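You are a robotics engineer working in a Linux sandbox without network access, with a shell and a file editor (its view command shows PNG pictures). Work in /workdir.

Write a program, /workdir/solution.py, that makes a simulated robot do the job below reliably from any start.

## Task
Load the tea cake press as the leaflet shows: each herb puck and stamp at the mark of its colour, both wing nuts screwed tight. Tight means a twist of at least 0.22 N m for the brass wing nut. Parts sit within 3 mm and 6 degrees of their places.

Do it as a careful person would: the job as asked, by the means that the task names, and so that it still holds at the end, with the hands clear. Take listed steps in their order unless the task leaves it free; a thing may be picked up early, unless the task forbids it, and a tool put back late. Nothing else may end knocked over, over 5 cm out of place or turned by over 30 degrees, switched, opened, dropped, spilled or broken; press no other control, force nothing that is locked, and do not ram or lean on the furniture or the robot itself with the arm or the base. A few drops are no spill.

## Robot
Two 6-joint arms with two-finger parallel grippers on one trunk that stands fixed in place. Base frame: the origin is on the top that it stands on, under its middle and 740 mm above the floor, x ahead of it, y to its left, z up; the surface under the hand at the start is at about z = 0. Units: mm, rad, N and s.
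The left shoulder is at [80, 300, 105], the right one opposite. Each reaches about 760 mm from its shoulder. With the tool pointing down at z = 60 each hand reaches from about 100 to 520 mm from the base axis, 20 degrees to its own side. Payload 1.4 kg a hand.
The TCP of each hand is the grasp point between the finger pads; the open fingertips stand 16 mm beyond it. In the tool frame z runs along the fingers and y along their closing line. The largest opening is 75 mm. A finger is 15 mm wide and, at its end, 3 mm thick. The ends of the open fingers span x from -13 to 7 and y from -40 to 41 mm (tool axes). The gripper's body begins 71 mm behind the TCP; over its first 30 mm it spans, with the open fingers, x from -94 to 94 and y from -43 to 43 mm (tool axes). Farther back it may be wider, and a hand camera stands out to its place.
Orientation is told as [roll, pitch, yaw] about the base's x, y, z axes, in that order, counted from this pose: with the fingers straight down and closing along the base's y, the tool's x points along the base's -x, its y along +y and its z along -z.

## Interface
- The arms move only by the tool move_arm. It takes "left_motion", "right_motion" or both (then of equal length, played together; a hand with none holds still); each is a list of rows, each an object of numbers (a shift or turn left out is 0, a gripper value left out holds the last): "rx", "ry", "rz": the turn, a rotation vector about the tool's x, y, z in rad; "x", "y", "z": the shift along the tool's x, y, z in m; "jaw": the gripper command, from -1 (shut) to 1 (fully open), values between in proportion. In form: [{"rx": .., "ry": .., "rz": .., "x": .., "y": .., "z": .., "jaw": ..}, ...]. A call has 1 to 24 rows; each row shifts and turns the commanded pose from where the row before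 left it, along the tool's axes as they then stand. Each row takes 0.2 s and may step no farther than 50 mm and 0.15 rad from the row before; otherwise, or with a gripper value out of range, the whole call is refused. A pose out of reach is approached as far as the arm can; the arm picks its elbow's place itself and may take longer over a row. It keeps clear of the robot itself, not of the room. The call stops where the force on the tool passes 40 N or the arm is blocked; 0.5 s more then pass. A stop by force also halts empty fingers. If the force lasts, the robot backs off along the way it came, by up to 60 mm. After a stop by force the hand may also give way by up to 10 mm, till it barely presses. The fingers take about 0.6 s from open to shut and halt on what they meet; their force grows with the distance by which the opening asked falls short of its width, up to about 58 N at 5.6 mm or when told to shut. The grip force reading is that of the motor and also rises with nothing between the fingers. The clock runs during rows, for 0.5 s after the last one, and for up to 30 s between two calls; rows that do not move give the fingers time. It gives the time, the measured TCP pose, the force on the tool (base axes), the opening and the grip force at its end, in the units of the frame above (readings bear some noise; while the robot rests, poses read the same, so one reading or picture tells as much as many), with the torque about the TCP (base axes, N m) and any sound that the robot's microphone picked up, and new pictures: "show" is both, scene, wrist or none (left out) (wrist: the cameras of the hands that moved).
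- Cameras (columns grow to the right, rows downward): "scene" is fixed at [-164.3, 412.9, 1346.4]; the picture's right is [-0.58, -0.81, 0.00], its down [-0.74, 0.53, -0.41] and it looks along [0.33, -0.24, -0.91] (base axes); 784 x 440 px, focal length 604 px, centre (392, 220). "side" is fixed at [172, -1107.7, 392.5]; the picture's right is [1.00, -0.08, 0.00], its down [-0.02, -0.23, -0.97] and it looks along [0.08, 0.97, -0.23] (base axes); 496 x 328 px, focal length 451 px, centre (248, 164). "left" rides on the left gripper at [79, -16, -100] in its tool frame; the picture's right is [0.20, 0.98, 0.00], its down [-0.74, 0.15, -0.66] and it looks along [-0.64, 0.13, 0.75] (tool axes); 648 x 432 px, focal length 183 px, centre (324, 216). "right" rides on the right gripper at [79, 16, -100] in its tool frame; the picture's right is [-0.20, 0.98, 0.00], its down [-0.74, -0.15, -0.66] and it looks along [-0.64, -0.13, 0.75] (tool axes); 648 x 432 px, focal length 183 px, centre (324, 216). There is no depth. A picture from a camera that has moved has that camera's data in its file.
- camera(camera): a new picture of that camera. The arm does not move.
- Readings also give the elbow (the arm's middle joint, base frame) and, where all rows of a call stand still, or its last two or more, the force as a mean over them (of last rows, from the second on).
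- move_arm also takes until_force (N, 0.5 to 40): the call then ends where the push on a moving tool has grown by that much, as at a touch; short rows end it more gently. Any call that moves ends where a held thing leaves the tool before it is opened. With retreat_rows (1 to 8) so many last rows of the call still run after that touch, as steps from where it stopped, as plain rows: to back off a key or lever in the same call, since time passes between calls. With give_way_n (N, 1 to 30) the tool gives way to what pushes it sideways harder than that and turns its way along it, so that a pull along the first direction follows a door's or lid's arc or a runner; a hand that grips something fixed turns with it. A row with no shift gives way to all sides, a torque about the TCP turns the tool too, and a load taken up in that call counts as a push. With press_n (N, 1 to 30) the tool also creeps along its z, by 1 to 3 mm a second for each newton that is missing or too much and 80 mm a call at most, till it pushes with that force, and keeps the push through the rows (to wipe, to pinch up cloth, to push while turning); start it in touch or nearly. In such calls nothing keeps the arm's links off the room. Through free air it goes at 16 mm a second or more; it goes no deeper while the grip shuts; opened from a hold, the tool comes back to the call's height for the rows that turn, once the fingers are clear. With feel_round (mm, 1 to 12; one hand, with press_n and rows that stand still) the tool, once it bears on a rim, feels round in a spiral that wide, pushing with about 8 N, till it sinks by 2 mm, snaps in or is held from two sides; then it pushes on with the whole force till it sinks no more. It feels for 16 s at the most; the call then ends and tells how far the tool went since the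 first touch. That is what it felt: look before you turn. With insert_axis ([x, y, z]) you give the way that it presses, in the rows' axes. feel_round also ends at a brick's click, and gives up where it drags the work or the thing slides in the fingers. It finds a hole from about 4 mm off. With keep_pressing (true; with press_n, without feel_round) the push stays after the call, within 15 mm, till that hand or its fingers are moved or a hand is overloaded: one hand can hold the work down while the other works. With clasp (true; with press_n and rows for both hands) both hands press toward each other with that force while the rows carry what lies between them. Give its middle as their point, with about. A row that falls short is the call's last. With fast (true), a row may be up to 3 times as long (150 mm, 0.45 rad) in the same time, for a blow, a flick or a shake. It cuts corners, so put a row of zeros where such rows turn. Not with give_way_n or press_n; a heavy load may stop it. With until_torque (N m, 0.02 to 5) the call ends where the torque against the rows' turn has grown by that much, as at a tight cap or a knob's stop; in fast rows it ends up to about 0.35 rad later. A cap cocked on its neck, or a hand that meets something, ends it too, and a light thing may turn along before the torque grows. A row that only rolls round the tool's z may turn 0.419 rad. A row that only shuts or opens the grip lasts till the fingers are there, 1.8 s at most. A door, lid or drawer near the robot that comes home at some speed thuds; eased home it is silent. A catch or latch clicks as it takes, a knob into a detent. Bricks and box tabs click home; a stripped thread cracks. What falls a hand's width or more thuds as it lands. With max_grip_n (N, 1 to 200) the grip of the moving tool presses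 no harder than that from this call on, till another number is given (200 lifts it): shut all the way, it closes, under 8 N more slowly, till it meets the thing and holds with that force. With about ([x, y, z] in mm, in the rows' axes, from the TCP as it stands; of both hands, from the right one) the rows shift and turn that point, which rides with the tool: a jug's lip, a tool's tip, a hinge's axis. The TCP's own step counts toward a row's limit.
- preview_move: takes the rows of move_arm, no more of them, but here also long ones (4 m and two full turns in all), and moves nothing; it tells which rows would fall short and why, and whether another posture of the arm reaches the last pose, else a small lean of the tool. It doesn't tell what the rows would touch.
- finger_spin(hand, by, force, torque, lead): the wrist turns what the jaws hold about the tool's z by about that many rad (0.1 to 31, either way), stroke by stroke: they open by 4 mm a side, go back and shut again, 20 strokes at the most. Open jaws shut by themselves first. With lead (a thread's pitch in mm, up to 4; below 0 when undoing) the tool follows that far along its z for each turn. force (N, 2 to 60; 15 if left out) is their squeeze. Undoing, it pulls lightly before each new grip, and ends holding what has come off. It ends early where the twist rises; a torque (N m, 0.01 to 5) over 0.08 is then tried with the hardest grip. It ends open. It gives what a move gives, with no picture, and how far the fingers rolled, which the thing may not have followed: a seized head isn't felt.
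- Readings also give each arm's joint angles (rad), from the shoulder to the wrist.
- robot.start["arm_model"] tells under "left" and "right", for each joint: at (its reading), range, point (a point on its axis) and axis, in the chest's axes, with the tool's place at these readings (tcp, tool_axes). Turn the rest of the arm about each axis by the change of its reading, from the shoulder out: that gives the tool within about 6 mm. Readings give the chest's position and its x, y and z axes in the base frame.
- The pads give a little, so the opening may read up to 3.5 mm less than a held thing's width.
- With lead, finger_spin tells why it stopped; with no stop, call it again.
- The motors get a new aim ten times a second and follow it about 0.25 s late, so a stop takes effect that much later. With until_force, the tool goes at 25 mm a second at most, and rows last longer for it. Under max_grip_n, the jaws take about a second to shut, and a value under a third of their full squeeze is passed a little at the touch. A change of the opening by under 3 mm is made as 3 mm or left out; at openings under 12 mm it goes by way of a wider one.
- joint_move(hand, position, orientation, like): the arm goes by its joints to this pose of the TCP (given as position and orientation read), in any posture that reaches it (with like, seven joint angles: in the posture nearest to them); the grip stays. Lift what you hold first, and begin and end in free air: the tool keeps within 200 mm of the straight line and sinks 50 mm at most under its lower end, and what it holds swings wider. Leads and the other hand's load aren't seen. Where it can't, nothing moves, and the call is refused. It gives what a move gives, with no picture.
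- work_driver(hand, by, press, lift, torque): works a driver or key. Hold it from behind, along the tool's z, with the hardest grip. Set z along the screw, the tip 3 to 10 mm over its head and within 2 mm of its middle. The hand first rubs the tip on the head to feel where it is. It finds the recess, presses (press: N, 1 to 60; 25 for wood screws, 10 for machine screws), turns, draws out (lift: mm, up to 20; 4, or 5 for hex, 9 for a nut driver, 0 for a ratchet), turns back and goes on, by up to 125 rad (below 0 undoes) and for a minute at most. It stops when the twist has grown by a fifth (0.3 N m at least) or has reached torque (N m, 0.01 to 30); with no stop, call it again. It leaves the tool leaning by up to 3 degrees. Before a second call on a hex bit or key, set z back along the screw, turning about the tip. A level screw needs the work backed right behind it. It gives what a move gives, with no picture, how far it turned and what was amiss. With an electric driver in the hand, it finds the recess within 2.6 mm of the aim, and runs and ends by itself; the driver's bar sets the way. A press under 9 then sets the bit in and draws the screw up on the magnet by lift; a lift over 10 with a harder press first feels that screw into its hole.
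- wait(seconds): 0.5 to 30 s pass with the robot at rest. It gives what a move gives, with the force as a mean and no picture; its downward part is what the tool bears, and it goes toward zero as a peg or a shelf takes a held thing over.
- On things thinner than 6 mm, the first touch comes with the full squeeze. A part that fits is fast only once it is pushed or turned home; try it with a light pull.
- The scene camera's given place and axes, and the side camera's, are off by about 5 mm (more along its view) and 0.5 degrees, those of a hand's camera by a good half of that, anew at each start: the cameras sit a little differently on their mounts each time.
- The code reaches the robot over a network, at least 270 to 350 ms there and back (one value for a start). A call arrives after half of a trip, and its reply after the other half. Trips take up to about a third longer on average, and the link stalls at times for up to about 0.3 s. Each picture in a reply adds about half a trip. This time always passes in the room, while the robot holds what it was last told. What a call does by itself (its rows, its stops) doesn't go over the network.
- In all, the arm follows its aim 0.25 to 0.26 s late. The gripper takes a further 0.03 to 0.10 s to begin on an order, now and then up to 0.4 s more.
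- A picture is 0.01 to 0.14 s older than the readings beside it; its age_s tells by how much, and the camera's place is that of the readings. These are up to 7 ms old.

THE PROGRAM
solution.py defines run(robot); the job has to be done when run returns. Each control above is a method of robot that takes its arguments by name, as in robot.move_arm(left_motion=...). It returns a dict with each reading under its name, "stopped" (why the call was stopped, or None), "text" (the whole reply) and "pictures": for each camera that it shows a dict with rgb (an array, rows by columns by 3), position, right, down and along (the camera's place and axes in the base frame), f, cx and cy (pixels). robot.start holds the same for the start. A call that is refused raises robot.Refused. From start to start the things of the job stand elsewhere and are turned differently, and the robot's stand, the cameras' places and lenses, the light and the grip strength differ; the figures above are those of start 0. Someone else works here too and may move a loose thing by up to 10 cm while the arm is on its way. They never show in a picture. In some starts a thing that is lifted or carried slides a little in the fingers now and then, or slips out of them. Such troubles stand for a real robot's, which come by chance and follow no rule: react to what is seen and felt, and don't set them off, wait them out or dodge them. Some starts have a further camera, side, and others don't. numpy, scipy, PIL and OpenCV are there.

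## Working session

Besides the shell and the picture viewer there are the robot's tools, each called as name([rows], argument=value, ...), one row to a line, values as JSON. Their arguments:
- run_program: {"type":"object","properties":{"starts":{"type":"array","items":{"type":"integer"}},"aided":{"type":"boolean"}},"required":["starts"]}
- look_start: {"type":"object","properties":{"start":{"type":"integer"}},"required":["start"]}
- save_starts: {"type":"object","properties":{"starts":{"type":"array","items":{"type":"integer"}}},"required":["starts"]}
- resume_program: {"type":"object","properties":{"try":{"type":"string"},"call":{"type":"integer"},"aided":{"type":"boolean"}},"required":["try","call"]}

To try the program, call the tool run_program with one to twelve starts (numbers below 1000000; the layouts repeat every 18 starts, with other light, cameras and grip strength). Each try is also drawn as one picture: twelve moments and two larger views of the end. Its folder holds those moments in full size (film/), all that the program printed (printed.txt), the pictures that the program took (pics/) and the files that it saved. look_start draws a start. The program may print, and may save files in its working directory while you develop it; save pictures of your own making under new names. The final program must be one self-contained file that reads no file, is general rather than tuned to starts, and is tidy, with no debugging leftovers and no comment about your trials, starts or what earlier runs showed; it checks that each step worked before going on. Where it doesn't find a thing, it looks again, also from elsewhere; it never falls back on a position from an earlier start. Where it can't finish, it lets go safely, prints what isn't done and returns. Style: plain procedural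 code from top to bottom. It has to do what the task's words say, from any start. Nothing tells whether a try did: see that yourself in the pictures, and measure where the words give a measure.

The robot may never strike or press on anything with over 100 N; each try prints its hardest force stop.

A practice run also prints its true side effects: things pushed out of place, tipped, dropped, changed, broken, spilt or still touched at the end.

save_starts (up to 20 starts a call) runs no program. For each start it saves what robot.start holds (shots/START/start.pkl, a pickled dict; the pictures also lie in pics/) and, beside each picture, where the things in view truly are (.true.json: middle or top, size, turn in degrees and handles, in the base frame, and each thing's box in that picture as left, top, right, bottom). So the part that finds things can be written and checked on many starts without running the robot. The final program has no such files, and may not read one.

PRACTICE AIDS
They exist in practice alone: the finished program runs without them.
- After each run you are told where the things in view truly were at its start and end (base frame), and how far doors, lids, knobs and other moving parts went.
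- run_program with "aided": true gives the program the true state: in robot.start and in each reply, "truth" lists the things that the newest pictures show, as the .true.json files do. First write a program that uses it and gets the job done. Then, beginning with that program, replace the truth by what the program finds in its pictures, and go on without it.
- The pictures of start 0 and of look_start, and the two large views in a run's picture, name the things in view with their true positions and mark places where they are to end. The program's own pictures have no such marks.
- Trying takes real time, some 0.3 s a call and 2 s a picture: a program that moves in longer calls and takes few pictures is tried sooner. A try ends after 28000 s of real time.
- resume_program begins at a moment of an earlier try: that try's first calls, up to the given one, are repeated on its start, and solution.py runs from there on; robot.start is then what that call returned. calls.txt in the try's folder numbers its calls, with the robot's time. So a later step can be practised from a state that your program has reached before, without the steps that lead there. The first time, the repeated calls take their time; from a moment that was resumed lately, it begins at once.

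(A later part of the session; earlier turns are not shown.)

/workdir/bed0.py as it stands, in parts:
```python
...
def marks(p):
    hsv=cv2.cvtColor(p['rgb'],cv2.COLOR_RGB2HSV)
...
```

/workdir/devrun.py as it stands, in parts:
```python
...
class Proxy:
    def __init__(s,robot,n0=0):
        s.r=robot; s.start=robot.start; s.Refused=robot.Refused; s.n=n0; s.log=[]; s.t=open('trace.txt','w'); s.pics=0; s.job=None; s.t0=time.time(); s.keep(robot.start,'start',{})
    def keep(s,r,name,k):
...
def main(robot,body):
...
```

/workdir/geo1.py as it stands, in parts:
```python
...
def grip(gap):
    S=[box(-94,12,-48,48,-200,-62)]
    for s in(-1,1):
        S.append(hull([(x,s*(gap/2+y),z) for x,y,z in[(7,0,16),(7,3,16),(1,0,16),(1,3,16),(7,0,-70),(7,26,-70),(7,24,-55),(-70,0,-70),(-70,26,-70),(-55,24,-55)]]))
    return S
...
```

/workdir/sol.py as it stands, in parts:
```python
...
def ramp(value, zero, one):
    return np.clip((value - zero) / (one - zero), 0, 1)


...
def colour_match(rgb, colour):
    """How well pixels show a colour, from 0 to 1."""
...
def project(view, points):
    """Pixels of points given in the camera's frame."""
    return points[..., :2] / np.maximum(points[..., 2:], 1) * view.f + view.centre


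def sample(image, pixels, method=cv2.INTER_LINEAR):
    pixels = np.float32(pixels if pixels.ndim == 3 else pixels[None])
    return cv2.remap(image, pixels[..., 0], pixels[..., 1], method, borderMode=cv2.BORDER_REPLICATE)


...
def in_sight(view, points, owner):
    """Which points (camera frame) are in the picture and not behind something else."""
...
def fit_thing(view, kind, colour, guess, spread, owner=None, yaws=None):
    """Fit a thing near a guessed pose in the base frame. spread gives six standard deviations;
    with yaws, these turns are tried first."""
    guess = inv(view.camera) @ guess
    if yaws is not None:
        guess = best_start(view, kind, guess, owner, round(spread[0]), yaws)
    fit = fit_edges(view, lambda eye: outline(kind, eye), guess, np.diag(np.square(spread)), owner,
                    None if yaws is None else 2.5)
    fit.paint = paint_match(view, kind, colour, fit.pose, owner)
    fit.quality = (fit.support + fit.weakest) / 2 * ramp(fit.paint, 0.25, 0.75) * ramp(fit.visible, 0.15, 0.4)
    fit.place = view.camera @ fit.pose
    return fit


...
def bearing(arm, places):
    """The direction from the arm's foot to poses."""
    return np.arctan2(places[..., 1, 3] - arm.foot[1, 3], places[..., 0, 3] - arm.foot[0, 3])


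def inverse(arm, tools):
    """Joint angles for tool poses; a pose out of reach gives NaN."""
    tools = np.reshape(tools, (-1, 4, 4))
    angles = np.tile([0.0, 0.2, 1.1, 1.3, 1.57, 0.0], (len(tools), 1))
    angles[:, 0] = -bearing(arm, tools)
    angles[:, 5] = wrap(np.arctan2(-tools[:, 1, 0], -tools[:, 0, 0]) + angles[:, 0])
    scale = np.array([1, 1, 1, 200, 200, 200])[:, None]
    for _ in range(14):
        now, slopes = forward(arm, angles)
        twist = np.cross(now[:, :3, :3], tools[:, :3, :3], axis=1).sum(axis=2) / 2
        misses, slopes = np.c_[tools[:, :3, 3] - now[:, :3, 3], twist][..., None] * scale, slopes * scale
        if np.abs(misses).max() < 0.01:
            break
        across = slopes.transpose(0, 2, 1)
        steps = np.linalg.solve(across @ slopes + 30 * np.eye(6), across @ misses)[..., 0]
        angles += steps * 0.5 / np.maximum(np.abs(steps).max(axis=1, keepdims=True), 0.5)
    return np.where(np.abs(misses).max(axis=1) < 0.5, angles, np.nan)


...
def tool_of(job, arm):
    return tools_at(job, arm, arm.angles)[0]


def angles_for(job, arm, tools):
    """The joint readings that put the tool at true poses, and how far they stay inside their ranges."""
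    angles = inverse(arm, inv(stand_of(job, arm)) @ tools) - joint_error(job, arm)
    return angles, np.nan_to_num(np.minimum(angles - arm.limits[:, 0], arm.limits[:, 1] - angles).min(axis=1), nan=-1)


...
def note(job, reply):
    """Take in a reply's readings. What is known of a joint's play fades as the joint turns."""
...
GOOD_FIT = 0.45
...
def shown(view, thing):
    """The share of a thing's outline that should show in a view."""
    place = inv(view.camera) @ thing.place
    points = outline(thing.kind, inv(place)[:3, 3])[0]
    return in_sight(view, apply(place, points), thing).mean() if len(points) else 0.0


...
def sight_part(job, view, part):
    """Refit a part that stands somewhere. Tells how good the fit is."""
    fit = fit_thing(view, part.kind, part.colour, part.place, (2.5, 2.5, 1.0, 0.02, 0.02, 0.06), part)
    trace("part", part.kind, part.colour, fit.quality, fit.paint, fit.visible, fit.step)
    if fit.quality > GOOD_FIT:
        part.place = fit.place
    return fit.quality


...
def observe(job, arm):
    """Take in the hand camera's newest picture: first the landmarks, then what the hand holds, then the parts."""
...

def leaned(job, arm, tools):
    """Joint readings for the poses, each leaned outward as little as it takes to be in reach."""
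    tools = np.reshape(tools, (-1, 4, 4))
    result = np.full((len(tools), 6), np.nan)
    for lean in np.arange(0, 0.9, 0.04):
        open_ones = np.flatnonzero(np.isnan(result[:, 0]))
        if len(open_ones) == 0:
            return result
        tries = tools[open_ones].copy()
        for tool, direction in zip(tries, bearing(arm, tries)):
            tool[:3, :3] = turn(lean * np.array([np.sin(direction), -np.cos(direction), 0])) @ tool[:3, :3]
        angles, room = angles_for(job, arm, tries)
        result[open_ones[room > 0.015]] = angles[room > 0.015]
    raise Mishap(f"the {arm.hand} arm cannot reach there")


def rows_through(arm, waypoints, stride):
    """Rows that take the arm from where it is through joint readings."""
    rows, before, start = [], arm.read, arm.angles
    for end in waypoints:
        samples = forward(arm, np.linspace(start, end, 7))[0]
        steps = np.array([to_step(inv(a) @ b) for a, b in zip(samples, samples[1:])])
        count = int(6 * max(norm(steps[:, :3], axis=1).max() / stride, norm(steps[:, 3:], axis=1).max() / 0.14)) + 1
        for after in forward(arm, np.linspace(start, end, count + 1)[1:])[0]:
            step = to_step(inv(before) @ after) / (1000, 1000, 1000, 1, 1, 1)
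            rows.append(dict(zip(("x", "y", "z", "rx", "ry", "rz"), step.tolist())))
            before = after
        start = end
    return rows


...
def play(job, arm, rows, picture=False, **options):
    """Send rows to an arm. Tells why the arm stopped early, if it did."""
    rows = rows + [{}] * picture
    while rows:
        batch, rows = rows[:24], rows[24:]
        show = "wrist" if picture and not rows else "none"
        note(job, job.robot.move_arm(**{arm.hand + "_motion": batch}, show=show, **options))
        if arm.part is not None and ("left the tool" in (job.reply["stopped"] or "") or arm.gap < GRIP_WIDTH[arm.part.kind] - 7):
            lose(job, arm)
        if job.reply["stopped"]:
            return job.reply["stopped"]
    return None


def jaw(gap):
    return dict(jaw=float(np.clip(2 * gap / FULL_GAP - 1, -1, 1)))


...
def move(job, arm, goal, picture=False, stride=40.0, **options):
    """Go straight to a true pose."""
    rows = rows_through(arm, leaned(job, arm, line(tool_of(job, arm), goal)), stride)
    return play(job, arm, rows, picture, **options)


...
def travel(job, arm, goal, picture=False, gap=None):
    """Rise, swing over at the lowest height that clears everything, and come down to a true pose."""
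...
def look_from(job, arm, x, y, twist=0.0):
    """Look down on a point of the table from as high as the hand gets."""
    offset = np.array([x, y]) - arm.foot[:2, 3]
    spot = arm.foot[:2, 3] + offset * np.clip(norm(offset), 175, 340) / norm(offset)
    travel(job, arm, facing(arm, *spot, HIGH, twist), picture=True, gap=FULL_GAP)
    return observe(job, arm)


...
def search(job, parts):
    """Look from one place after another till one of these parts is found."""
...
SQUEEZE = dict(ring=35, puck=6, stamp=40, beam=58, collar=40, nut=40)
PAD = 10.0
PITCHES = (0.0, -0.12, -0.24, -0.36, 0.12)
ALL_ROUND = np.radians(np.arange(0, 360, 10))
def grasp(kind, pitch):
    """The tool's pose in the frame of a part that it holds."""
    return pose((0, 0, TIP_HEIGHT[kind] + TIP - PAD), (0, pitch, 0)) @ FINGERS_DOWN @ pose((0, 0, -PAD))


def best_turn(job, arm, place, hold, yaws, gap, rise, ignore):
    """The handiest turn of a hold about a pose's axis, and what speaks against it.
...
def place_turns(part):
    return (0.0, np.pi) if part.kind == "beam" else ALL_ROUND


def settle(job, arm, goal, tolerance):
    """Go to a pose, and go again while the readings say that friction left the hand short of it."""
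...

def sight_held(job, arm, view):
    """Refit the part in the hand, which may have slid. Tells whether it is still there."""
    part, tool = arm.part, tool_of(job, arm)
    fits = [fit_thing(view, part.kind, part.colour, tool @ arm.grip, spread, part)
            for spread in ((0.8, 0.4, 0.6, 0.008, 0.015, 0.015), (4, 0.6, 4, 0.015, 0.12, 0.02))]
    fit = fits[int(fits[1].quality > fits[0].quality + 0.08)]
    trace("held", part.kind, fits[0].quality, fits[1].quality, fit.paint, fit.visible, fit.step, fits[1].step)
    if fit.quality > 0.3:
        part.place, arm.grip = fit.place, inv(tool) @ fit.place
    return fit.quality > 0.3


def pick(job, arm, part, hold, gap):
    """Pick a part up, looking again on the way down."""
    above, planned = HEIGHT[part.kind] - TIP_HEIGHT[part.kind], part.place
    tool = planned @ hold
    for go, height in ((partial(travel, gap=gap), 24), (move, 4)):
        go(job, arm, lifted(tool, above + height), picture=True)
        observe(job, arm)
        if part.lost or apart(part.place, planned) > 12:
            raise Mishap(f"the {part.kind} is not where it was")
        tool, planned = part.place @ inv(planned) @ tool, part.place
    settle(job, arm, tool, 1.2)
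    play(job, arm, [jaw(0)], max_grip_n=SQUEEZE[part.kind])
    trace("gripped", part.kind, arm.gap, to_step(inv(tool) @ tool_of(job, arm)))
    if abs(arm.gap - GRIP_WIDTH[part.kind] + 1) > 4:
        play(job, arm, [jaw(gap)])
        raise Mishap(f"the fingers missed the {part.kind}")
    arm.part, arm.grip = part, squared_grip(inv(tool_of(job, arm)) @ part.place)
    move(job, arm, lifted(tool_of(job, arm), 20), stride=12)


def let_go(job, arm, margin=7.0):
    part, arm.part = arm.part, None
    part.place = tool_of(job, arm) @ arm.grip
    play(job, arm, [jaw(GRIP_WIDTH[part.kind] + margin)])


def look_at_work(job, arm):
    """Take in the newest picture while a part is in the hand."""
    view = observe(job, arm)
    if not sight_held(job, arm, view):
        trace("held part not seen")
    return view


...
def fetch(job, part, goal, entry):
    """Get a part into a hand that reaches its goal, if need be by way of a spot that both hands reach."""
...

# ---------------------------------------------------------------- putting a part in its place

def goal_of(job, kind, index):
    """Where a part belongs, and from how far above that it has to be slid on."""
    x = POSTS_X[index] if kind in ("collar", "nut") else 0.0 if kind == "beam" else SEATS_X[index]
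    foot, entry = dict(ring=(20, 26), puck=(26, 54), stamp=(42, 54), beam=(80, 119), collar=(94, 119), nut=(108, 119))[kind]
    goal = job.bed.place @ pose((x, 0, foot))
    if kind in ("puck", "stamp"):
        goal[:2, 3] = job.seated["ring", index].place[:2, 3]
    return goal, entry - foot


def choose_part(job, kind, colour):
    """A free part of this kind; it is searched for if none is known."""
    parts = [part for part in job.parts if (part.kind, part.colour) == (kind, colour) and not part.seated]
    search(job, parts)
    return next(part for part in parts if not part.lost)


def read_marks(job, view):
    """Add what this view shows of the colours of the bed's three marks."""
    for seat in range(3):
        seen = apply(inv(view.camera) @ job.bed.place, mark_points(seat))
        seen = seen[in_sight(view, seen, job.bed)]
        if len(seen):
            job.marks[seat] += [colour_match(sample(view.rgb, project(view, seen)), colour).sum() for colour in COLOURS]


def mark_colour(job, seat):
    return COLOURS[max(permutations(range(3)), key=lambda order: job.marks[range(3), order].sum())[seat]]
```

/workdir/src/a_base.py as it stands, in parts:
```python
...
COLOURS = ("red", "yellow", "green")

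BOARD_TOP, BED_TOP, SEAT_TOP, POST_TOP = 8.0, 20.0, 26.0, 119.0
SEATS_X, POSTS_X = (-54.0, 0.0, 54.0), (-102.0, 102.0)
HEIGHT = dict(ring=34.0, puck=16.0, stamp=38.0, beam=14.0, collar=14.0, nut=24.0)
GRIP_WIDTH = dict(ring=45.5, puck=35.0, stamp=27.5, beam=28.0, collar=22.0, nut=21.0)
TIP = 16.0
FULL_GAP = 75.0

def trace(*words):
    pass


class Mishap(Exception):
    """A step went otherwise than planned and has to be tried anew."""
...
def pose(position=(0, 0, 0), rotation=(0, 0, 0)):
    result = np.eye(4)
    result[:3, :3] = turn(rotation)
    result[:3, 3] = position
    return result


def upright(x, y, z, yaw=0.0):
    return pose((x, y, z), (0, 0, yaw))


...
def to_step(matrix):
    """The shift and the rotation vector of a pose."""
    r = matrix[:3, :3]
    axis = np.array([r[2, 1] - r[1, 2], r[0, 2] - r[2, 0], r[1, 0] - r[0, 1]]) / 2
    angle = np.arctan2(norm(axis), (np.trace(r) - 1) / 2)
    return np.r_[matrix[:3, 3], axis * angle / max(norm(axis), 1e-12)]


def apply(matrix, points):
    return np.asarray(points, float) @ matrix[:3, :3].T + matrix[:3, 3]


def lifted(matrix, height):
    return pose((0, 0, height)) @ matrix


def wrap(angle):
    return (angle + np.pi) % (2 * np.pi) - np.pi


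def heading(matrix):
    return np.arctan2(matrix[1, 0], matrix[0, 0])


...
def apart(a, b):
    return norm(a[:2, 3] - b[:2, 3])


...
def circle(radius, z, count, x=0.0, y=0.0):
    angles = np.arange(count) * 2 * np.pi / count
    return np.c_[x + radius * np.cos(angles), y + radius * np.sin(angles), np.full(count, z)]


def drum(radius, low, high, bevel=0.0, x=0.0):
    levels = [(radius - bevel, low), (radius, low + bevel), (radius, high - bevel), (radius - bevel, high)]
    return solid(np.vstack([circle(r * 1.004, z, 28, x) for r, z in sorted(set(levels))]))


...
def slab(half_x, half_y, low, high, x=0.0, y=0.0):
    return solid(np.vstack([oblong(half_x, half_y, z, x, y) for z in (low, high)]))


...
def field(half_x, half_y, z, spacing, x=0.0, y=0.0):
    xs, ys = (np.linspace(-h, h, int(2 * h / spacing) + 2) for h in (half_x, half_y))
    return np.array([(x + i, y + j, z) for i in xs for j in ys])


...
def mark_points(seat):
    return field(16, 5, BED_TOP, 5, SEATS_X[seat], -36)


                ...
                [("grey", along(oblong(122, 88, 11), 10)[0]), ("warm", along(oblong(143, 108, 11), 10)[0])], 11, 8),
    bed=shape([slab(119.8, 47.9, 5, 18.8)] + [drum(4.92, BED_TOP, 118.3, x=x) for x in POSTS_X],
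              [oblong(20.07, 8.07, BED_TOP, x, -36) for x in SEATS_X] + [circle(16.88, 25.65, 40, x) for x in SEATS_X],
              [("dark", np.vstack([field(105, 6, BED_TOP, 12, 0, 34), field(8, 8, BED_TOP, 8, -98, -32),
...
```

```bash
cd /workdir; python - <<'EOF'
import re
def sub(f,a,b,n=1):
    s=open(f).read(); assert s.count(a)>=1,(f,a); open(f,'w').write(s.replace(a,b) if n==0 else s.replace(a,b,n))
A,B,C,D,E,F,G,H=['src/'+x for x in 'a_base.py b_vision.py c_arms.py d_look.py e_move.py f_survey.py g_grasp.py h_insert.py'.split()]
sub(A,"BOARD_TOP, BED_TOP, SEAT_TOP, POST_TOP = 8.0, 20.0, 26.0, 119.0","BOARD_TOP, BED_TOP, POST_TOP = 8.0, 18.0, 118.0")
sub(A,"slab(119.8, 47.9, 5, 18.8)] + [drum(4.92, BED_TOP, 118.3, x=x)","slab(119.8, 47.9, 3, 16.8)] + [drum(4.92, BED_TOP, 116.3, x=x)")
sub(A,"circle(16.88, 25.65, 40, x)","circle(16.88, 23.65, 40, x)")
sub(B,"""    fit.quality = (fit.support + fit.weakest) / 2 * ramp(fit.paint, 0.25, 0.75) * ramp(fit.visible, 0.15, 0.4)
""","""    edges = (fit.support + fit.weakest) / 2 * ramp(fit.visible, 0.15, 0.4)
    fit.quality, fit.match = edges * ramp(fit.paint, 0.25, 0.75), edges * ramp(fit.paint, -0.25, 0.25)
""")
sub(B,"""with yaws, these turns are tried first.\"\"\"""","""with yaws, these turns are tried first. quality rates the fit of a newly found thing; match, which
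    cares less about colour since shiny parts mirror a near hand, rates that of a known one.\"\"\"""")
sub(C,"""    angles[:, 0] = -bearing(arm, tools)
    angles[:, 5] = wrap(np.arctan2(-tools[:, 1, 0], -tools[:, 0, 0]) + angles[:, 0])
""","""    angles[:, 0] = arm.axes[0, 2] * bearing(arm, tools)
    angles[:, 5] = arm.axes[5, 2] * wrap(np.arctan2(-tools[:, 1, 0], -tools[:, 0, 0]) - bearing(arm, tools))
""")
sub(D,"""    trace("part", part.kind, part.colour, fit.quality, fit.paint, fit.visible, fit.step)
    if fit.quality > GOOD_FIT:
        part.place = fit.place
    return fit.quality
""","""    trace("part", part.kind, part.colour, fit.match, fit.paint, fit.visible, fit.step)
    if fit.match > 0.38:
        part.place = fit.place
    return fit.match
""")
s=open(E).read()
a=s.index("def leaned("); b=s.index("def rows_through")
s=s[:a]+'''def leaned(job, arm, tools):
    """Joint readings for the poses, each leaned outward about the pads as little as it takes to be in reach."""
    tools = np.array(tools).reshape(-1, 4, 4)
    for _ in range(25):
        angles, room = angles_for(job, arm, tools)
        if room.min() > 0.015:
            return angles
        for i in np.flatnonzero(room <= 0.015):
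            direction, pads = bearing(arm, tools[i]), pose(apply(tools[i], (0, 0, PAD)))
            lean = min(0.022 - room[i], 0.04) * np.array([np.sin(direction), -np.cos(direction), 0])
            tools[i] = pads @ pose(rotation=lean) @ inv(pads) @ tools[i]
    raise Mishap(f"the {arm.hand} arm cannot reach there")


'''+s[b:]
open(E,'w').write(s)
sub(E,"def rows_through(arm, waypoints, stride):","def rows_through(arm, waypoints, stride, swing=0.14):")
sub(E,".max() / 0.14)) + 1",".max() / swing)) + 1")
sub(G,"PAD = 10.0\n","")
sub(A,"TIP = 16.0\n","TIP, PAD = 16.0, 10.0\n")
sub(E,"""        note(job, job.robot.move_arm(**{arm.hand + "_motion": batch}, show=show, **options))
""","""        try:
            note(job, job.robot.move_arm(**{arm.hand + "_motion": batch}, show=show, **options))
        except job.robot.Refused as refusal:
            raise Mishap(f"a move was refused ({refusal})") from None
""")
s=open(G).read()
a=s.index("def sight_held("); b=s.index("def pick(")
s=s[:a]+'''def sight_held(job, arm, view):
    """Refit the part in the hand, which may have slid."""
    part, tool = arm.part, tool_of(job, arm)
    near, far = (fit_thing(view, part.kind, part.colour, tool @ arm.grip, spread, part)
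                 for spread in ((1.0, 0.4, 0.8, 0.008, 0.025, 0.015), (4, 0.6, 4, 0.015, 0.12, 0.02)))
    fit = far if far.match > near.match + 0.07 and far.visible > 0.45 else near
    trace("held", part.kind, near.match, far.match, fit.paint, fit.visible, near.step, far.step)
    if fit.match > 0.22:
        part.place, arm.grip = fit.place, inv(tool) @ fit.place


'''+s[b:]
s=s.replace('''    if not sight_held(job, arm, view):
        trace("held part not seen")
''','''    sight_held(job, arm, view)
''')
open(G,'w').write(s)
open(H,'w').write('''

# ---------------------------------------------------------------- putting a part in its place

FOOT = dict(ring=18.0, puck=24.0, stamp=40.0, beam=78.0, collar=92.0, nut=106.0)
MOUTH = dict(ring=24.0, puck=52.0, stamp=52.0, beam=POST_TOP, collar=POST_TOP, nut=POST_TOP)
RELEASE = dict(FOOT, puck=47.0, nut=114.5)
NUDGES = ((0, 0), (0, 0), (1.2, 0), (-1.2, 0), (0, 1.2), (0, -1.2))


def goal_of(job, kind, index):
    """Where a part belongs."""
    x = POSTS_X[index] if kind in ("collar", "nut") else 0.0 if kind == "beam" else SEATS_X[index]
    goal = job.bed.place @ pose((x, 0, FOOT[kind]))
    if kind in ("puck", "stamp"):
        goal[:2, 3] = job.seated["ring", index].place[:2, 3]
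    return goal


def read_marks(job, view):
    """Add what this view shows of the colours of the bed's three marks."""
    for seat in range(3):
        seen = apply(inv(view.camera) @ job.bed.place, mark_points(seat))
        seen = seen[in_sight(view, seen, job.bed)]
        if len(seen):
            job.marks[seat] += [colour_match(sample(view.rgb, project(view, seen)), colour).sum() for colour in COLOURS]


def mark_colour(job, seat):
    return COLOURS[max(permutations(range(3)), key=lambda order: job.marks[range(3), order].sum())[seat]]


def held_at(job, arm, index, yaw, height):
    """The tool's pose that holds its part over its place, with the part's foot at this height."""
    kind = arm.part.kind
    return lifted(goal_of(job, kind, index) @ upright(0, 0, 0, yaw), height - FOOT[kind]) @ inv(arm.grip)


def off_place(job, arm, index, yaw):
    """Look at the held part. Gives how far its farthest end is aside of its place, and the height of its foot."""
    view, kind = look_at_work(job, arm), arm.part.kind
    if kind in ("puck", "stamp") and shown(view, job.seated["ring", index]) > 0.3:
        sight_part(job, view, job.seated["ring", index])
    ends = np.array([(x, 0, 0) for x in (POSTS_X if kind == "beam" else [0])])
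    misses = apply(inv(goal_of(job, kind, index) @ upright(0, 0, 0, yaw)) @ arm.part.place, ends) - ends
    trace("ERR", to_step(inv(goal_of(job, kind, index) @ upright(0, 0, 0, yaw)) @ arm.part.place))
    return norm(misses[:, :2], axis=1).max(), FOOT[kind] + misses[:, 2].mean()


def insert(job, arm, index):
    """Line the held part up over its place and slide it down till it is home."""
    part, kind = arm.part, arm.part.kind
    yaw, _ = best_turn(job, arm, goal_of(job, kind, index), inv(arm.grip), place_turns(part), GRIP_WIDTH[kind] + 7,
                       MOUTH[kind] - FOOT[kind] + 8, [part])
    travel(job, arm, held_at(job, arm, index, yaw, MOUTH[kind] + 14), picture=True)
    off_place(job, arm, index, yaw)
    for nudge in NUDGES:
        for _ in range(3):
            move(job, arm, held_at(job, arm, index, yaw, MOUTH[kind] + (6 if kind == "beam" else 4)), picture=True)
            if off_place(job, arm, index, yaw)[0] < 0.8:
                break
        if job.bed.missed:
            raise Mishap("the press bed is not where it was")
        home = pose((*nudge, 0)) @ held_at(job, arm, index, yaw, RELEASE[kind] - 2)
        move(job, arm, home, picture=True, stride=8, until_force=12)
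        aside, height = off_place(job, arm, index, yaw)
        trace("inserted", aside, height - RELEASE[kind])
        if height < RELEASE[kind] + (2.0 if kind == "nut" else 3.0) and aside < 4.5:
            return
    raise Mishap(f"the {kind} did not go in")


def sits_right(job, view, part, index):
    """Whether the view shows a part in its place; if it does, the part is entered as seated."""
    goal = goal_of(job, part.kind, index)
    if part.kind == "puck":
        top = apply(goal, field(13, 13, HEIGHT["puck"], 3))
        sight = view.camera[:3, 3] - top
        at_mouth = top + sight * ((MOUTH["puck"] - top[:, 2]) / sight[:, 2])[:, None]
        top = top[(norm(at_mouth[:, :2] - goal[:2, 3], axis=1) < 16) & (norm(top[:, :2] - goal[:2, 3], axis=1) < 15)]
        seen = apply(inv(view.camera), top)
        seen = seen[in_sight(view, seen, job.seated["ring", index])]
        match = colour_match(sample(view.rgb, project(view, seen)), part.colour).mean() if len(seen) > 3 else 0.0
        trace("sits", part.kind, match, len(seen))
        right = match > 0.35
    else:
        fit = fit_thing(view, part.kind, part.colour, goal, (1, 1, 1.5, 0.015, 0.006, 0.004), part)
        trace("sits", part.kind, fit.match, fit.visible, fit.step)
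        right = fit.match > 0.3 and norm(fit.step[:3]) < 3.5
        if part.kind == "ring":
            goal[:2, 3] = fit.place[:2, 3]
    if right:
        part.place, part.lost, part.seated, job.seated[part.kind, index] = goal, False, True, part
    return right


def confirm(job, arm, part, index):
    """Lift the open hand and make sure, if need be from other sides too, that the part sits in its place."""
    part.lost = True
    move(job, arm, lifted(tool_of(job, arm), max(MOUTH[part.kind] + 34 - tool_of(job, arm)[2, 3], 32)), picture=True)
    if sits_right(job, observe(job, arm), part, index):
        return
    for twist in (-0.8, 0.8):
        if sits_right(job, look_from(job, arm, *goal_of(job, part.kind, index)[:2, 3], twist), part, index):
            return
    raise Mishap(f"the {part.kind} does not sit in its place")


def choose_part(job, kind, index):
    """A free part for this place; it is searched for if none is known."""
    colour = mark_colour(job, index) if kind in ("puck", "stamp") else None
    parts = [part for part in job.parts if (part.kind, part.colour) == (kind, colour) and not part.seated]
    search(job, parts)
    return next(part for part in parts if not part.lost)


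def load(job, kind, index):
    """Fetch a part and put it in its place."""
    part = choose_part(job, kind, index)
    arm = fetch(job, part, goal_of(job, kind, index), MOUTH[kind] - FOOT[kind])
    insert(job, arm, index)
    if kind == "nut":
        start_nut(job, arm, index)
    else:
        let_go(job, arm)
        confirm(job, arm, part, index)
''')
open('src/i_nuts.py','w').write('''

# ---------------------------------------------------------------- the wing nuts

THREAD_PITCH = 1.5
NUT_HOLD = grasp("nut", -0.24)
NUT_GAP = 60.0
STROKE_END = -np.pi / 2


def spun(job, arm, nut, angle, lead=0.0, swing=0.14):
    """Rows that swing the hand about a nut's axis; a positive angle is clockwise from above."""
    axis, tool = upright(*nut.place[:3, 3]), tool_of(job, arm)
    angles = np.linspace(0, angle, int(abs(angle) / (0.93 * swing)) + 2)[1:]
    tools = [axis @ upright(0, 0, -lead * each / (2 * np.pi), -each) @ inv(axis) @ tool for each in angles]
    return rows_through(arm, leaned(job, arm, tools), 45, swing)


def room_to_turn(arm, nut):
    """How far the hand can turn a nut clockwise from where it has gripped it."""
    return wrap(heading(nut.place) - bearing(arm, nut.place) - 0.2) + 0.2 - STROKE_END


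def turn_nut(job, arm, nut, angle, rows_before=(), swing=0.14, **options):
    """Turn the gripped nut. Tells whether the twist stopped it."""
    before = heading(tool_of(job, arm))
    stopped = play(job, arm, [*rows_before, *spun(job, arm, nut, angle, THREAD_PITCH, swing)], **options)
    turned = wrap(before - heading(tool_of(job, arm)) - angle / 2) + angle / 2
    nut.place = nut.place @ upright(0, 0, -THREAD_PITCH * turned / (2 * np.pi), -turned)
    nut.turned += turned
    if abs(arm.gap - GRIP_WIDTH["nut"] + 1.5) > 3:
        raise Mishap("the fingers missed the hub of the nut")
    return bool(stopped)


def nut_hold(arm, nut):
    """Turn the nut's frame by half turns to where a stroke is longest. Gives the tool's pose for that grip."""
    ahead = (heading(nut.place) - bearing(arm, nut.place) - STROKE_END - 0.3) % np.pi + STROKE_END + 0.3
    nut.place = upright(*nut.place[:3, 3], bearing(arm, nut.place) + ahead)
    return nut.place @ NUT_HOLD


def sight_nut(job, arm, nut):
    """Find the height and the turn of a nut on its post in the newest picture."""
    view = observe(job, arm)
    for yaws in (None, np.arange(0, np.pi, 0.12)):
        fit = fit_thing(view, "nut", None, nut.place, (1.5, 1.5, 1.2, 0.004, 0.004, 0.1), nut, yaws)
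        trace("nut", fit.match, fit.step, (inv(job.bed.place) @ fit.place)[:3, 3], nut.turned / np.pi)
        if fit.match > 0.35:
            nut.place = upright(*fit.place[:3, 3], heading(fit.place))
            return
    raise Mishap("the nut is not seen on its post")


def swing_back(job, arm, nut):
    """Let go of the nut and swing back round it to the next grip."""
    before = heading(nut.place)
    nut_hold(arm, nut)
    angle = wrap(heading(nut.place) - before - 1) + 1
    play(job, arm, [jaw(NUT_GAP)] + spun(job, arm, nut, -angle, swing=0.4), picture=True, fast=True)
    sight_nut(job, arm, nut)


def stroke(job, arm, nut, most, torque, force=25):
    """Grip the hub and turn it by half a turn at most. Tells whether the twist rose to the torque."""
    settle(job, arm, nut_hold(arm, nut), 1.5)
    quick = torque < 0.2
    return turn_nut(job, arm, nut, min(room_to_turn(arm, nut), most), [jaw(0)], 0.29 if quick else 0.1,
                    max_grip_n=force, until_torque=torque, fast=quick)


def start_nut(job, arm, index):
    """Start the held nut on its thread and run it down till it is just short of the collar."""
    nut = arm.part
    nut.turned = 0.0
    move(job, arm, lifted(tool_of(job, arm), -1.5))
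    nut.place = tool_of(job, arm) @ arm.grip
    turn_nut(job, arm, nut, max(room_to_turn(arm, nut), 0.3), until_torque=0.25)
    arm.part, nut.seated, job.seated["nut", index] = None, True, nut
    swing_back(job, arm, nut)
    while nut.turned < 10.8 * np.pi:
        tight = stroke(job, arm, nut, 11 * np.pi - nut.turned, 0.15)
        swing_back(job, arm, nut)
        if tight:
            break


def reach_nut(job, arm, nut):
    """Bring the open fingers round a nut on its post."""
    travel(job, arm, lifted(nut_hold(arm, nut), 12), picture=True, gap=NUT_GAP)
    sight_nut(job, arm, nut)
    move(job, arm, nut_hold(arm, nut), picture=True)
    sight_nut(job, arm, nut)
''')
EOF
./build.sh; python -c "import sol"
cat > solution.py <<'EOF'
import sys
sys.path.insert(0,'/workdir')
import devrun,sol,dev
from sol import *
def probe(job,arm,nut,limit):
    for k in range(6):
        tight=stroke(job,arm,nut,np.pi,0.21,58)
        if tight: break
        swing_back(job,arm,nut)
    for j in range(25):
        turn_nut(job,arm,nut,0.05)
        m=job.reply['left_moment'][2]; sol.trace('M',m,nut.turned/np.pi)
        if m>limit or 'crack' in job.reply['text'] or room_to_turn(arm,nut)<-0.3: break
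    swing_back(job,arm,nut)
def body(job):
    arm=job.arms[0]
    for i in (0,1): load(job,'nut',i)
    for i,limit in ((1,.3),(0,.45),(1,.5),(0,.5)):
        nut=job.seated['nut',i]; sol.trace('STEP',i,limit)
        if apart(tool_of(job,arm),nut.place)>30: reach_nut(job,arm,nut)
        probe(job,arm,nut,limit)
def run(robot): devrun.main(robot,body)
EOF
python - <<'EOF'
s=open('/workdir/devrun.py').read()
s=s.replace("""            return r
        return call""","""            if r.get('truth') and s.job is not None and h: s.truth(r,h)
            return r
        return call
    def truth(s,r,h):
        T=[dev.tt(t)+(t,) for t in r['truth']]
        for t in T:
            if t[0]=='bed': s.bed=t[2]
        p=sol.pose(r[h+'_position'])
        for k,c,pl,t in T:
            if k in sol.HEIGHT and sol.apart(pl,p)<28 and abs(t['centre'][2]-p[2,3])<50 and getattr(s,'bed',None) is not None:
                q=(np.linalg.inv(s.bed)@pl)[:3,3]
                if abs(q[0])<130 and abs(q[1])<50: s.trace('TRUTH',k,q,'tilt',t['tilt'],'yaw',t['yaw'])""")
s=s.replace("s.job=None; s.t0","s.job=None; s.bed=None; s.t0")
open('/workdir/devrun.py','w').write(s)
EOF
echo "008_start1 155" > resume.txt
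```

```text
(no output)
```

resume_program(try="008_start1", call=155, aided=true)

```text
start 1: the program ran to its end; ended at 555 s after 74 calls; force stops 0; side effects: press nut is still touched; picture: runs/012_start1/film.png
truly, at the start (base frame, mm): press bed middle [317.0, 130.0, 59.0], turned -160.0 degrees; mould ring middle [298.0, 506.0, 25.0], turned -114.0 degrees; hawthorn puck middle [304.0, 339.0, 16.0], turned 67.0 degrees; red stamp middle [366.0, -141.0, 27.0], turned 35.0 degrees; mould ring middle [265.0, 430.0, 25.0], turned -114.0 degrees; chrysanthemum puck middle [363.0, 477.0, 16.0], turned -114.0 degrees; yellow stamp middle [398.0, -237.0, 27.0], turned -37.0 degrees; mould ring middle [231.0, 354.0, 25.0], turned -114.0 degrees; mint puck middle [330.0, 402.0, 16.0], turned -114.0 degrees; green stamp middle [366.0, -80.0, 27.0], turned -145.0 degrees; press beam middle [386.0, 376.0, 15.0], turned -114.0 degrees; black collar middle [220.0, -98.0, 15.0], turned 153.0 degrees; black collar middle [313.0, -162.0, 15.0], turned 63.0 degrees; brass wing nut middle [276.0, -81.0, 20.0], turned 73.0 degrees; brass wing nut middle [327.0, -228.0, 20.0], turned 169.0 degrees; mould board middle [320.0, 406.0, 6.0], turned -114.0 degrees
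truly, at the end (base frame, mm): press bed middle [317.0, 130.0, 59.0], turned -160.0 degrees; mould ring middle [317.0, 131.0, 35.0], turned 82.0 degrees; red stamp middle [369.0, 149.0, 59.0], turned 63.0 degrees; mould ring middle [368.0, 149.0, 35.0], turned 100.0 degrees; yellow stamp middle [317.0, 131.0, 59.0], turned 25.0 degrees; mould ring middle [266.0, 112.0, 35.0], turned -119.0 degrees; green stamp middle [265.0, 112.0, 59.0], turned 114.0 degrees; press beam middle [318.0, 130.0, 85.0], turned -160.0 degrees; black collar middle [413.0, 165.0, 99.0], turned 158.0 degrees; black collar middle [221.0, 97.0, 99.0], turned 44.0 degrees; brass wing nut middle [413.0, 165.0, 119.0], turned -19.0 degrees; brass wing nut middle [228.0, 105.0, 128.0], turned -111.0 degrees; mould board middle [320.0, 406.0, 6.0], turned -114.0 degrees; stamp board middle [316.0, -165.0, 6.0], turned -78.0 degrees; press leaflet middle [582.0, -9.0, 133.0], turned -95.0 degrees
Traceback (most recent call last):
  File "solution.py", line 17, in body
    for i in (0,1): load(job,'nut',i)
                    ~~~~^^^^^^^^^^^^^
  File "/workdir/sol.py", line 1318, in load
    insert(job, arm, index)
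    ~~~~~~^^^^^^^^^^^^^^^^^
  File "/workdir/sol.py", line 1267, in insert
    raise Mishap(f"the {kind} did not go in")
sol.Mishap: the nut did not go in
calls 229 pics 44 real 462 s clock 554.6
```

```bash
cd /workdir; grep -v "candidate\| landmark \| part " runs/012_start1/trace.txt | cut -c1-200 | awk 'NR<=48 || NR>=78' | cut -c1-190 | head -130
```

```text
155 plans [np.float64(3.1), np.float64(inf)]
156 > move_arm left 12  [270.9 -87.8 75.6] F [2.2 -3.7 0.2] Mz 0.03 gap 38.60 0.00 
157 > move_arm left 2  [273.7 -87.8 58.8] F [0.9 -1.8 1.0] Mz -0.01 gap 38.60 0.00 
158 > move_arm left 2  [273.9 -88.2 34.6] F [-1.6 0.6 0.6] Mz -0.01 gap 38.60 0.10 
159 > move_arm left 1 {'max_grip_n': 40} [274.5 -87.9 33.7] F [-0.7 1.1 -0.4] Mz 0.02 gap 18.80 34.70 
159 gripped nut 18.80 [0.4 0.5 -0.5 | -0.2 -0.1 0.0]
160 > move_arm left 2  [274.0 -86.5 51.8] F [-0.5 0.0 -1.9] Mz -0.01 gap 18.80 34.60 
161 > move_arm left 19  [410.7 166.2 154.8] F [-0.4 0.3 -0.1] Mz -0.02 gap 18.70 34.30 
161 TRUTH nut [-102.9 -1.9 130.0] tilt 2 yaw 160.00
161 held nut 0.45 0.46 1.00 0.69 [-0.5 -0.3 -1.5 | 0.2 -1.0 -0.2] [0.8 -0.1 -2.6 | 0.2 -1.5 -0.2]
161 ERR [-2.0 1.6 26.2 | 0.0 -1.1 0.1]
162 > move_arm left 2  [412.2 163.8 146.1] F [-1.2 0.1 -1.0] Mz 0.01 gap 18.70 33.80 
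162 TRUTH collar [-102.2 -0.1 92.0] tilt 0 yaw 158.00
162 TRUTH nut [-105.3 0.0 122.0] tilt 1 yaw 160.00
162 held nut 0.51 0.52 1.00 0.69 [0.8 0.1 -0.7 | -0.1 -0.1 -0.1] [1.7 0.2 -1.4 | -0.1 -0.5 -0.1]
162 ERR [0.8 -0.1 16.8 | -0.0 -0.5 -0.1]
163 > move_arm left 3 {'until_force': 12} [410.7 163.6 138.5] F [1.6 -0.8 9.6] Mz 0.05 gap 18.70 34.30 
163 TRUTH collar [-102.2 -0.1 92.0] tilt 0 yaw 158.00
163 TRUTH nut [-102.2 -0.1 115.0] tilt 0 yaw 160.00
163 held nut 0.49 0.48 1.00 0.69 [0.2 0.0 -0.4 | -0.1 0.6 -0.1] [0.5 0.0 -0.6 | -0.2 0.6 -0.2]
163 ERR [-0.6 -0.9 8.9 | -0.5 0.6 -0.2]
163 inserted 1.06 0.40
164 > move_arm left 1  [410.5 162.9 138.2] F [0.3 0.5 11.6] Mz 0.01 gap 18.70 34.50 
164 TRUTH collar [-102.2 -0.1 92.0] tilt 0 yaw 158.00
164 TRUTH nut [-102.2 -0.1 115.0] tilt 0 yaw 160.00
165 > move_arm left 13 {'until_torque': 0.25} [415.9 162.8 137.5] F [1.1 0.7 7.9] Mz 0.03 gap 18.70 34.70 
165 TRUTH collar [-102.2 -0.1 92.0] tilt 0 yaw 158.00
165 TRUTH nut [-102.2 -0.1 115.0] tilt 0 yaw 71.00
166 > move_arm left 11 {'fast': True} [411.0 157.7 133.6] F [-2.1 0.6 -0.4] Mz 0.01 gap 59.70 0.10 
166 TRUTH collar [-102.2 -0.1 92.0] tilt 0 yaw 158.00
166 TRUTH nut [-102.2 -0.1 115.0] tilt 0 yaw 71.00
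166 nut 0.59 [0.1 -1.1 0.5 | -0.1 -0.1 -0.1] [-101.5 1.4 114.8] 0.49
167 > move_arm left 1  [411.3 158.2 135.0] F [-4.6 1.2 -2.6] Mz -0.06 gap 59.70 0.00 
167 TRUTH collar [-102.2 -0.1 92.0] tilt 0 yaw 158.00
167 TRUTH nut [-102.2 -0.1 115.0] tilt 0 yaw 71.00
168 > move_arm left 13 {'max_grip_n': 25, 'until_torque': 0.15, 'fast': True} [415.7 162.0 134.0] F [3.3 -2.4 2.1] Mz 0.07 gap 19.00 23.60 
168 TRUTH collar [-102.2 -0.1 92.0] tilt 0 yaw 158.00
168 TRUTH nut [-102.2 -0.1 114.0] tilt 0 yaw -109.00
169 > move_arm left 11 {'fast': True} [413.2 157.4 134.1] F [-2.5 0.9 -0.2] Mz 0.02 gap 60.10 0.00 
169 TRUTH collar [-102.2 -0.1 92.0] tilt 0 yaw 158.00
169 TRUTH nut [-102.2 -0.1 114.0] tilt 0 yaw -109.00
169 nut 0.56 [0.0 0.1 0.1 | -0.1 -0.1 -0.1] [-101.4 1.4 114.2] 1.49
170 > move_arm left 1  [412.0 158.1 134.0] F [4.0 -1.8 1.4] Mz 0.00 gap 60.10 0.00 
170 TRUTH collar [-102.2 -0.1 92.0] tilt 0 yaw 158.00
170 TRUTH nut [-102.2 -0.1 114.0] tilt 0 yaw -109.00
171 > move_arm left 13 {'max_grip_n': 25, 'until_torque': 0.15, 'fast': True} [415.6 162.2 132.9] F [1.1 0.9 -0.4] Mz 0.03 gap 19.00 23.10 
171 TRUTH collar [-102.2 -0.1 92.0] tilt 0 yaw 158.00
171 TRUTH nut [-102.2 -0.1 113.0] tilt 0 yaw 71.00
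180 TRUTH nut [-102.2 -0.1 111.0] tilt 0 yaw -109.00
181 > move_arm left 11 {'fast': True} [412.4 156.7 131.0] F [0.7 -0.3 0.2] Mz -0.01 gap 59.80 0.10 
181 TRUTH collar [-102.2 -0.1 92.0] tilt 0 yaw 158.00
181 TRUTH nut [-102.2 -0.1 111.0] tilt 0 yaw -109.00
181 nut 0.56 [-0.4 0.3 0.1 | -0.1 -0.0 -0.0] [-101.3 1.3 111.3] 5.50
182 > move_arm left 1  [412.0 157.6 131.6] F [2.6 -1.1 1.3] Mz 0.02 gap 59.80 0.00 
182 TRUTH collar [-102.2 -0.1 92.0] tilt 0 yaw 158.00
182 TRUTH nut [-102.2 -0.1 111.0] tilt 0 yaw -109.00
183 > move_arm left 13 {'max_grip_n': 25, 'until_torque': 0.15, 'fast': True} [415.7 163.1 130.2] F [-3.6 1.3 -0.9] Mz 0.09 gap 19.00 21.80 
183 TRUTH collar [-102.2 -0.1 92.0] tilt 0 yaw 158.00
183 TRUTH nut [-102.2 -0.1 110.0] tilt 0 yaw 71.00
184 > move_arm left 11 {'fast': True} [411.1 155.3 129.2] F [1.7 -1.1 -0.1] Mz -0.05 gap 59.80 0.10 
184 TRUTH collar [-102.2 -0.1 92.0] tilt 0 yaw 158.00
184 TRUTH nut [-102.2 -0.1 110.0] tilt 0 yaw 71.00
184 nut 0.62 [0.7 -0.2 0.2 | -0.1 -0.1 -0.2] [-101.9 0.9 110.8] 6.50
185 > move_arm left 1  [412.5 158.8 132.1] F [2.1 -1.0 1.1] Mz -0.03 gap 59.80 0.00 
185 TRUTH collar [-102.2 -0.1 92.0] tilt 0 yaw 158.00
185 TRUTH nut [-102.2 -0.1 110.0] tilt 0 yaw 71.00
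186 > move_arm left 13 {'max_grip_n': 25, 'until_torque': 0.15, 'fast': True} [415.5 161.7 130.6] F [-3.7 0.2 -0.3] Mz 0.10 gap 19.00 22.70 
186 TRUTH collar [-102.2 -0.1 92.0] tilt 0 yaw 158.00
186 TRUTH nut [-102.2 -0.1 109.0] tilt 0 yaw -109.00
187 > move_arm left 11 {'fast': True} [413.1 159.8 131.1] F [-1.2 -0.1 0.2] Mz -0.04 gap 60.00 0.10 
187 TRUTH collar [-102.2 -0.1 92.0] tilt 0 yaw 158.00
187 TRUTH nut [-102.2 -0.1 109.0] tilt 0 yaw -109.00
187 nut 0.62 [0.1 0.2 -0.3 | -0.0 0.0 0.5] [-101.9 0.6 109.7] 7.49
188 > move_arm left 1  [412.2 158.9 129.9] F [-0.7 0.6 0.1] Mz 0.02 gap 60.00 0.00 
188 TRUTH collar [-102.2 -0.1 92.0] tilt 0 yaw 158.00
188 TRUTH nut [-102.2 -0.1 109.0] tilt 0 yaw -109.00
189 > move_arm left 13 {'max_grip_n': 25, 'until_torque': 0.15, 'fast': True} [415.4 161.6 128.3] F [1.9 -0.8 0.2] Mz 0.03 gap 19.00 22.70 
189 TRUTH collar [-102.2 -0.1 92.0] tilt 0 yaw 158.00
189 TRUTH nut [-102.2 -0.1 109.0] tilt 0 yaw 70.00
190 > move_arm left 11 {'fast': True} [412.5 161.0 128.9] F [-2.6 0.9 -0.9] Mz -0.01 gap 59.80 0.10 
190 TRUTH collar [-102.2 -0.1 92.0] tilt 0 yaw 158.00
190 TRUTH nut [-102.2 -0.1 109.0] tilt 0 yaw 70.00
190 nut 0.57 [0.2 -0.1 -0.1 | -0.1 -0.1 -0.0] [-102.0 0.5 108.8] 8.50
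191 > move_arm left 1  [412.5 159.5 127.6] F [5.1 -3.3 2.8] Mz 0.01 gap 59.80 0.00 
191 TRUTH collar [-102.2 -0.1 92.0] tilt 0 yaw 158.00
191 TRUTH nut [-102.2 -0.1 109.0] tilt 0 yaw 70.00
192 > move_arm left 13 {'max_grip_n': 25, 'until_torque': 0.15, 'fast': True} [415.5 162.1 127.0] F [-4.6 0.7 -0.3] Mz 0.08 gap 19.00 22.50 
192 TRUTH collar [-102.2 -0.1 92.0] tilt 0 yaw 158.00
192 TRUTH nut [-102.2 -0.1 108.0] tilt 0 yaw -109.00
193 > move_arm left 11 {'fast': True} [413.1 158.6 127.5] F [-1.0 0.1 -1.1] Mz -0.01 gap 59.60 0.00 
193 TRUTH collar [-102.2 -0.1 92.0] tilt 0 yaw 158.00
193 TRUTH nut [-102.2 -0.1 108.0] tilt 0 yaw -109.00
193 nut 0.58 [0.4 0.5 0.2 | -0.0 -0.1 0.7] [-101.9 -0.1 108.2] 9.50
194 > move_arm left 1  [411.9 159.1 128.0] F [2.9 0.0 1.1] Mz 0.00 gap 59.60 0.10 
194 TRUTH collar [-102.2 -0.1 92.0] tilt 0 yaw 158.00
194 TRUTH nut [-102.2 -0.1 108.0] tilt 0 yaw -109.00
195 > move_arm left 13 {'max_grip_n': 25, 'until_torque': 0.15, 'fast': True} [415.8 162.8 127.4] F [-2.3 0.0 0.7] Mz 0.02 gap 19.00 22.60 
195 TRUTH collar [-102.2 -0.1 92.0] tilt 0 yaw 158.00
195 TRUTH nut [-102.2 -0.1 107.0] tilt 0 yaw 71.00
196 > move_arm left 11 {'fast': True} [412.0 161.5 127.6] F [2.7 -1.5 0.7] Mz 0.02 gap 60.00 0.00 
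196 TRUTH collar [-102.2 -0.1 92.0] tilt 0 yaw 158.00
196 TRUTH nut [-102.2 -0.1 107.0] tilt 0 yaw 71.00
196 nut 0.58 [-1.1 -0.2 -0.3 | -0.0 -0.0 -0.9] [-101.3 0.9 107.2] 10.50
197 > move_arm left 1  [411.8 158.5 127.2] F [4.1 -0.4 2.0] Mz -0.04 gap 60.00 0.00 
197 TRUTH collar [-102.2 -0.1 92.0] tilt 0 yaw 158.00
197 TRUTH nut [-102.2 -0.1 107.0] tilt 0 yaw 71.00
198 > move_arm left 7 {'max_grip_n': 25, 'until_torque': 0.15, 'fast': True} [411.7 161.8 126.7] F [1.6 0.3 0.8] Mz 0.07 gap 19.00 22.30 
198 TRUTH collar [-102.2 -0.1 92.0] tilt 0 yaw 158.00
198 TRUTH nut [-102.2 -0.1 107.0] tilt 0 yaw -19.00
199 > move_arm left 3 {'fast': True} [411.7 161.7 126.6] F [1.4 0.1 1.2] Mz 0.04 gap 59.80 0.10 
199 TRUTH collar [-102.2 -0.1 92.0] tilt 0 yaw 158.00
199 TRUTH nut [-102.2 -0.1 107.0] tilt 0 yaw -19.00
199 nut 0.51 [-0.3 -0.8 0.5 | -0.1 -0.0 0.6] [-100.6 1.3 107.4] 11.00
199 plans [np.float64(inf), np.float64(3.4)]
200 > move_arm right 10  [325.0 -226.7 72.9] F [0.3 0.1 0.9] Mz 0.01 gap 39.20 0.10 
201 > move_arm right 2  [323.9 -228.5 49.5] F [-0.2 0.2 1.1] Mz 0.01 gap 39.20 0.10 
202 > move_arm right 2  [324.7 -228.0 26.0] F [-1.7 0.7 1.5] Mz 0.04 gap 39.20 0.10 
203 > move_arm right 1 {'max_grip_n': 40} [324.7 -227.7 26.2] F [0.4 -1.0 1.7] Mz -0.04 gap 18.80 38.30 
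203 gripped nut 18.80 [-0.7 -0.4 0.1 | -0.1 -0.1 -0.2]
204 > move_arm right 2  [324.4 -227.4 44.9] F [0.2 0.1 -1.0] Mz 0.02 gap 18.80 38.10 
205 > move_arm left 10  [248.6 339.2 169.4] F [0.9 -0.1 -0.4] Mz -0.04 gap 59.80 0.10 
206 > move_arm right 22  [222.7 95.7 150.1] F [1.4 1.9 0.6] Mz -0.01 gap 18.80 38.50 
206 TRUTH nut [100.5 -4.6 128.0] tilt 2 yaw -111.00
206 held nut 0.45 0.30 1.00 0.67 [-0.4 0.0 0.2 | 0.0 0.9 0.1] [2.3 -0.0 -1.2 | -0.0 -10.4 0.5]
206 ERR [-3.1 2.9 29.3 | -0.2 1.0 -0.2]
207 > move_arm right 2  [226.1 96.4 139.3] F [1.5 4.3 6.0] Mz -0.03 gap 18.80 38.60 
207 TRUTH collar [101.5 -1.8 92.0] tilt 0 yaw 44.00
207 TRUTH nut [97.3 -4.6 118.0] tilt 1 yaw -111.00
207 held nut 0.54 0.30 1.00 0.68 [-0.1 0.1 0.1 | 0.0 -0.1 -0.2] [-4.1 0.7 5.0 | -0.4 -1.8 -0.4]
207 ERR [-1.1 1.1 18.9 | 0.1 -0.0 -0.0]
```

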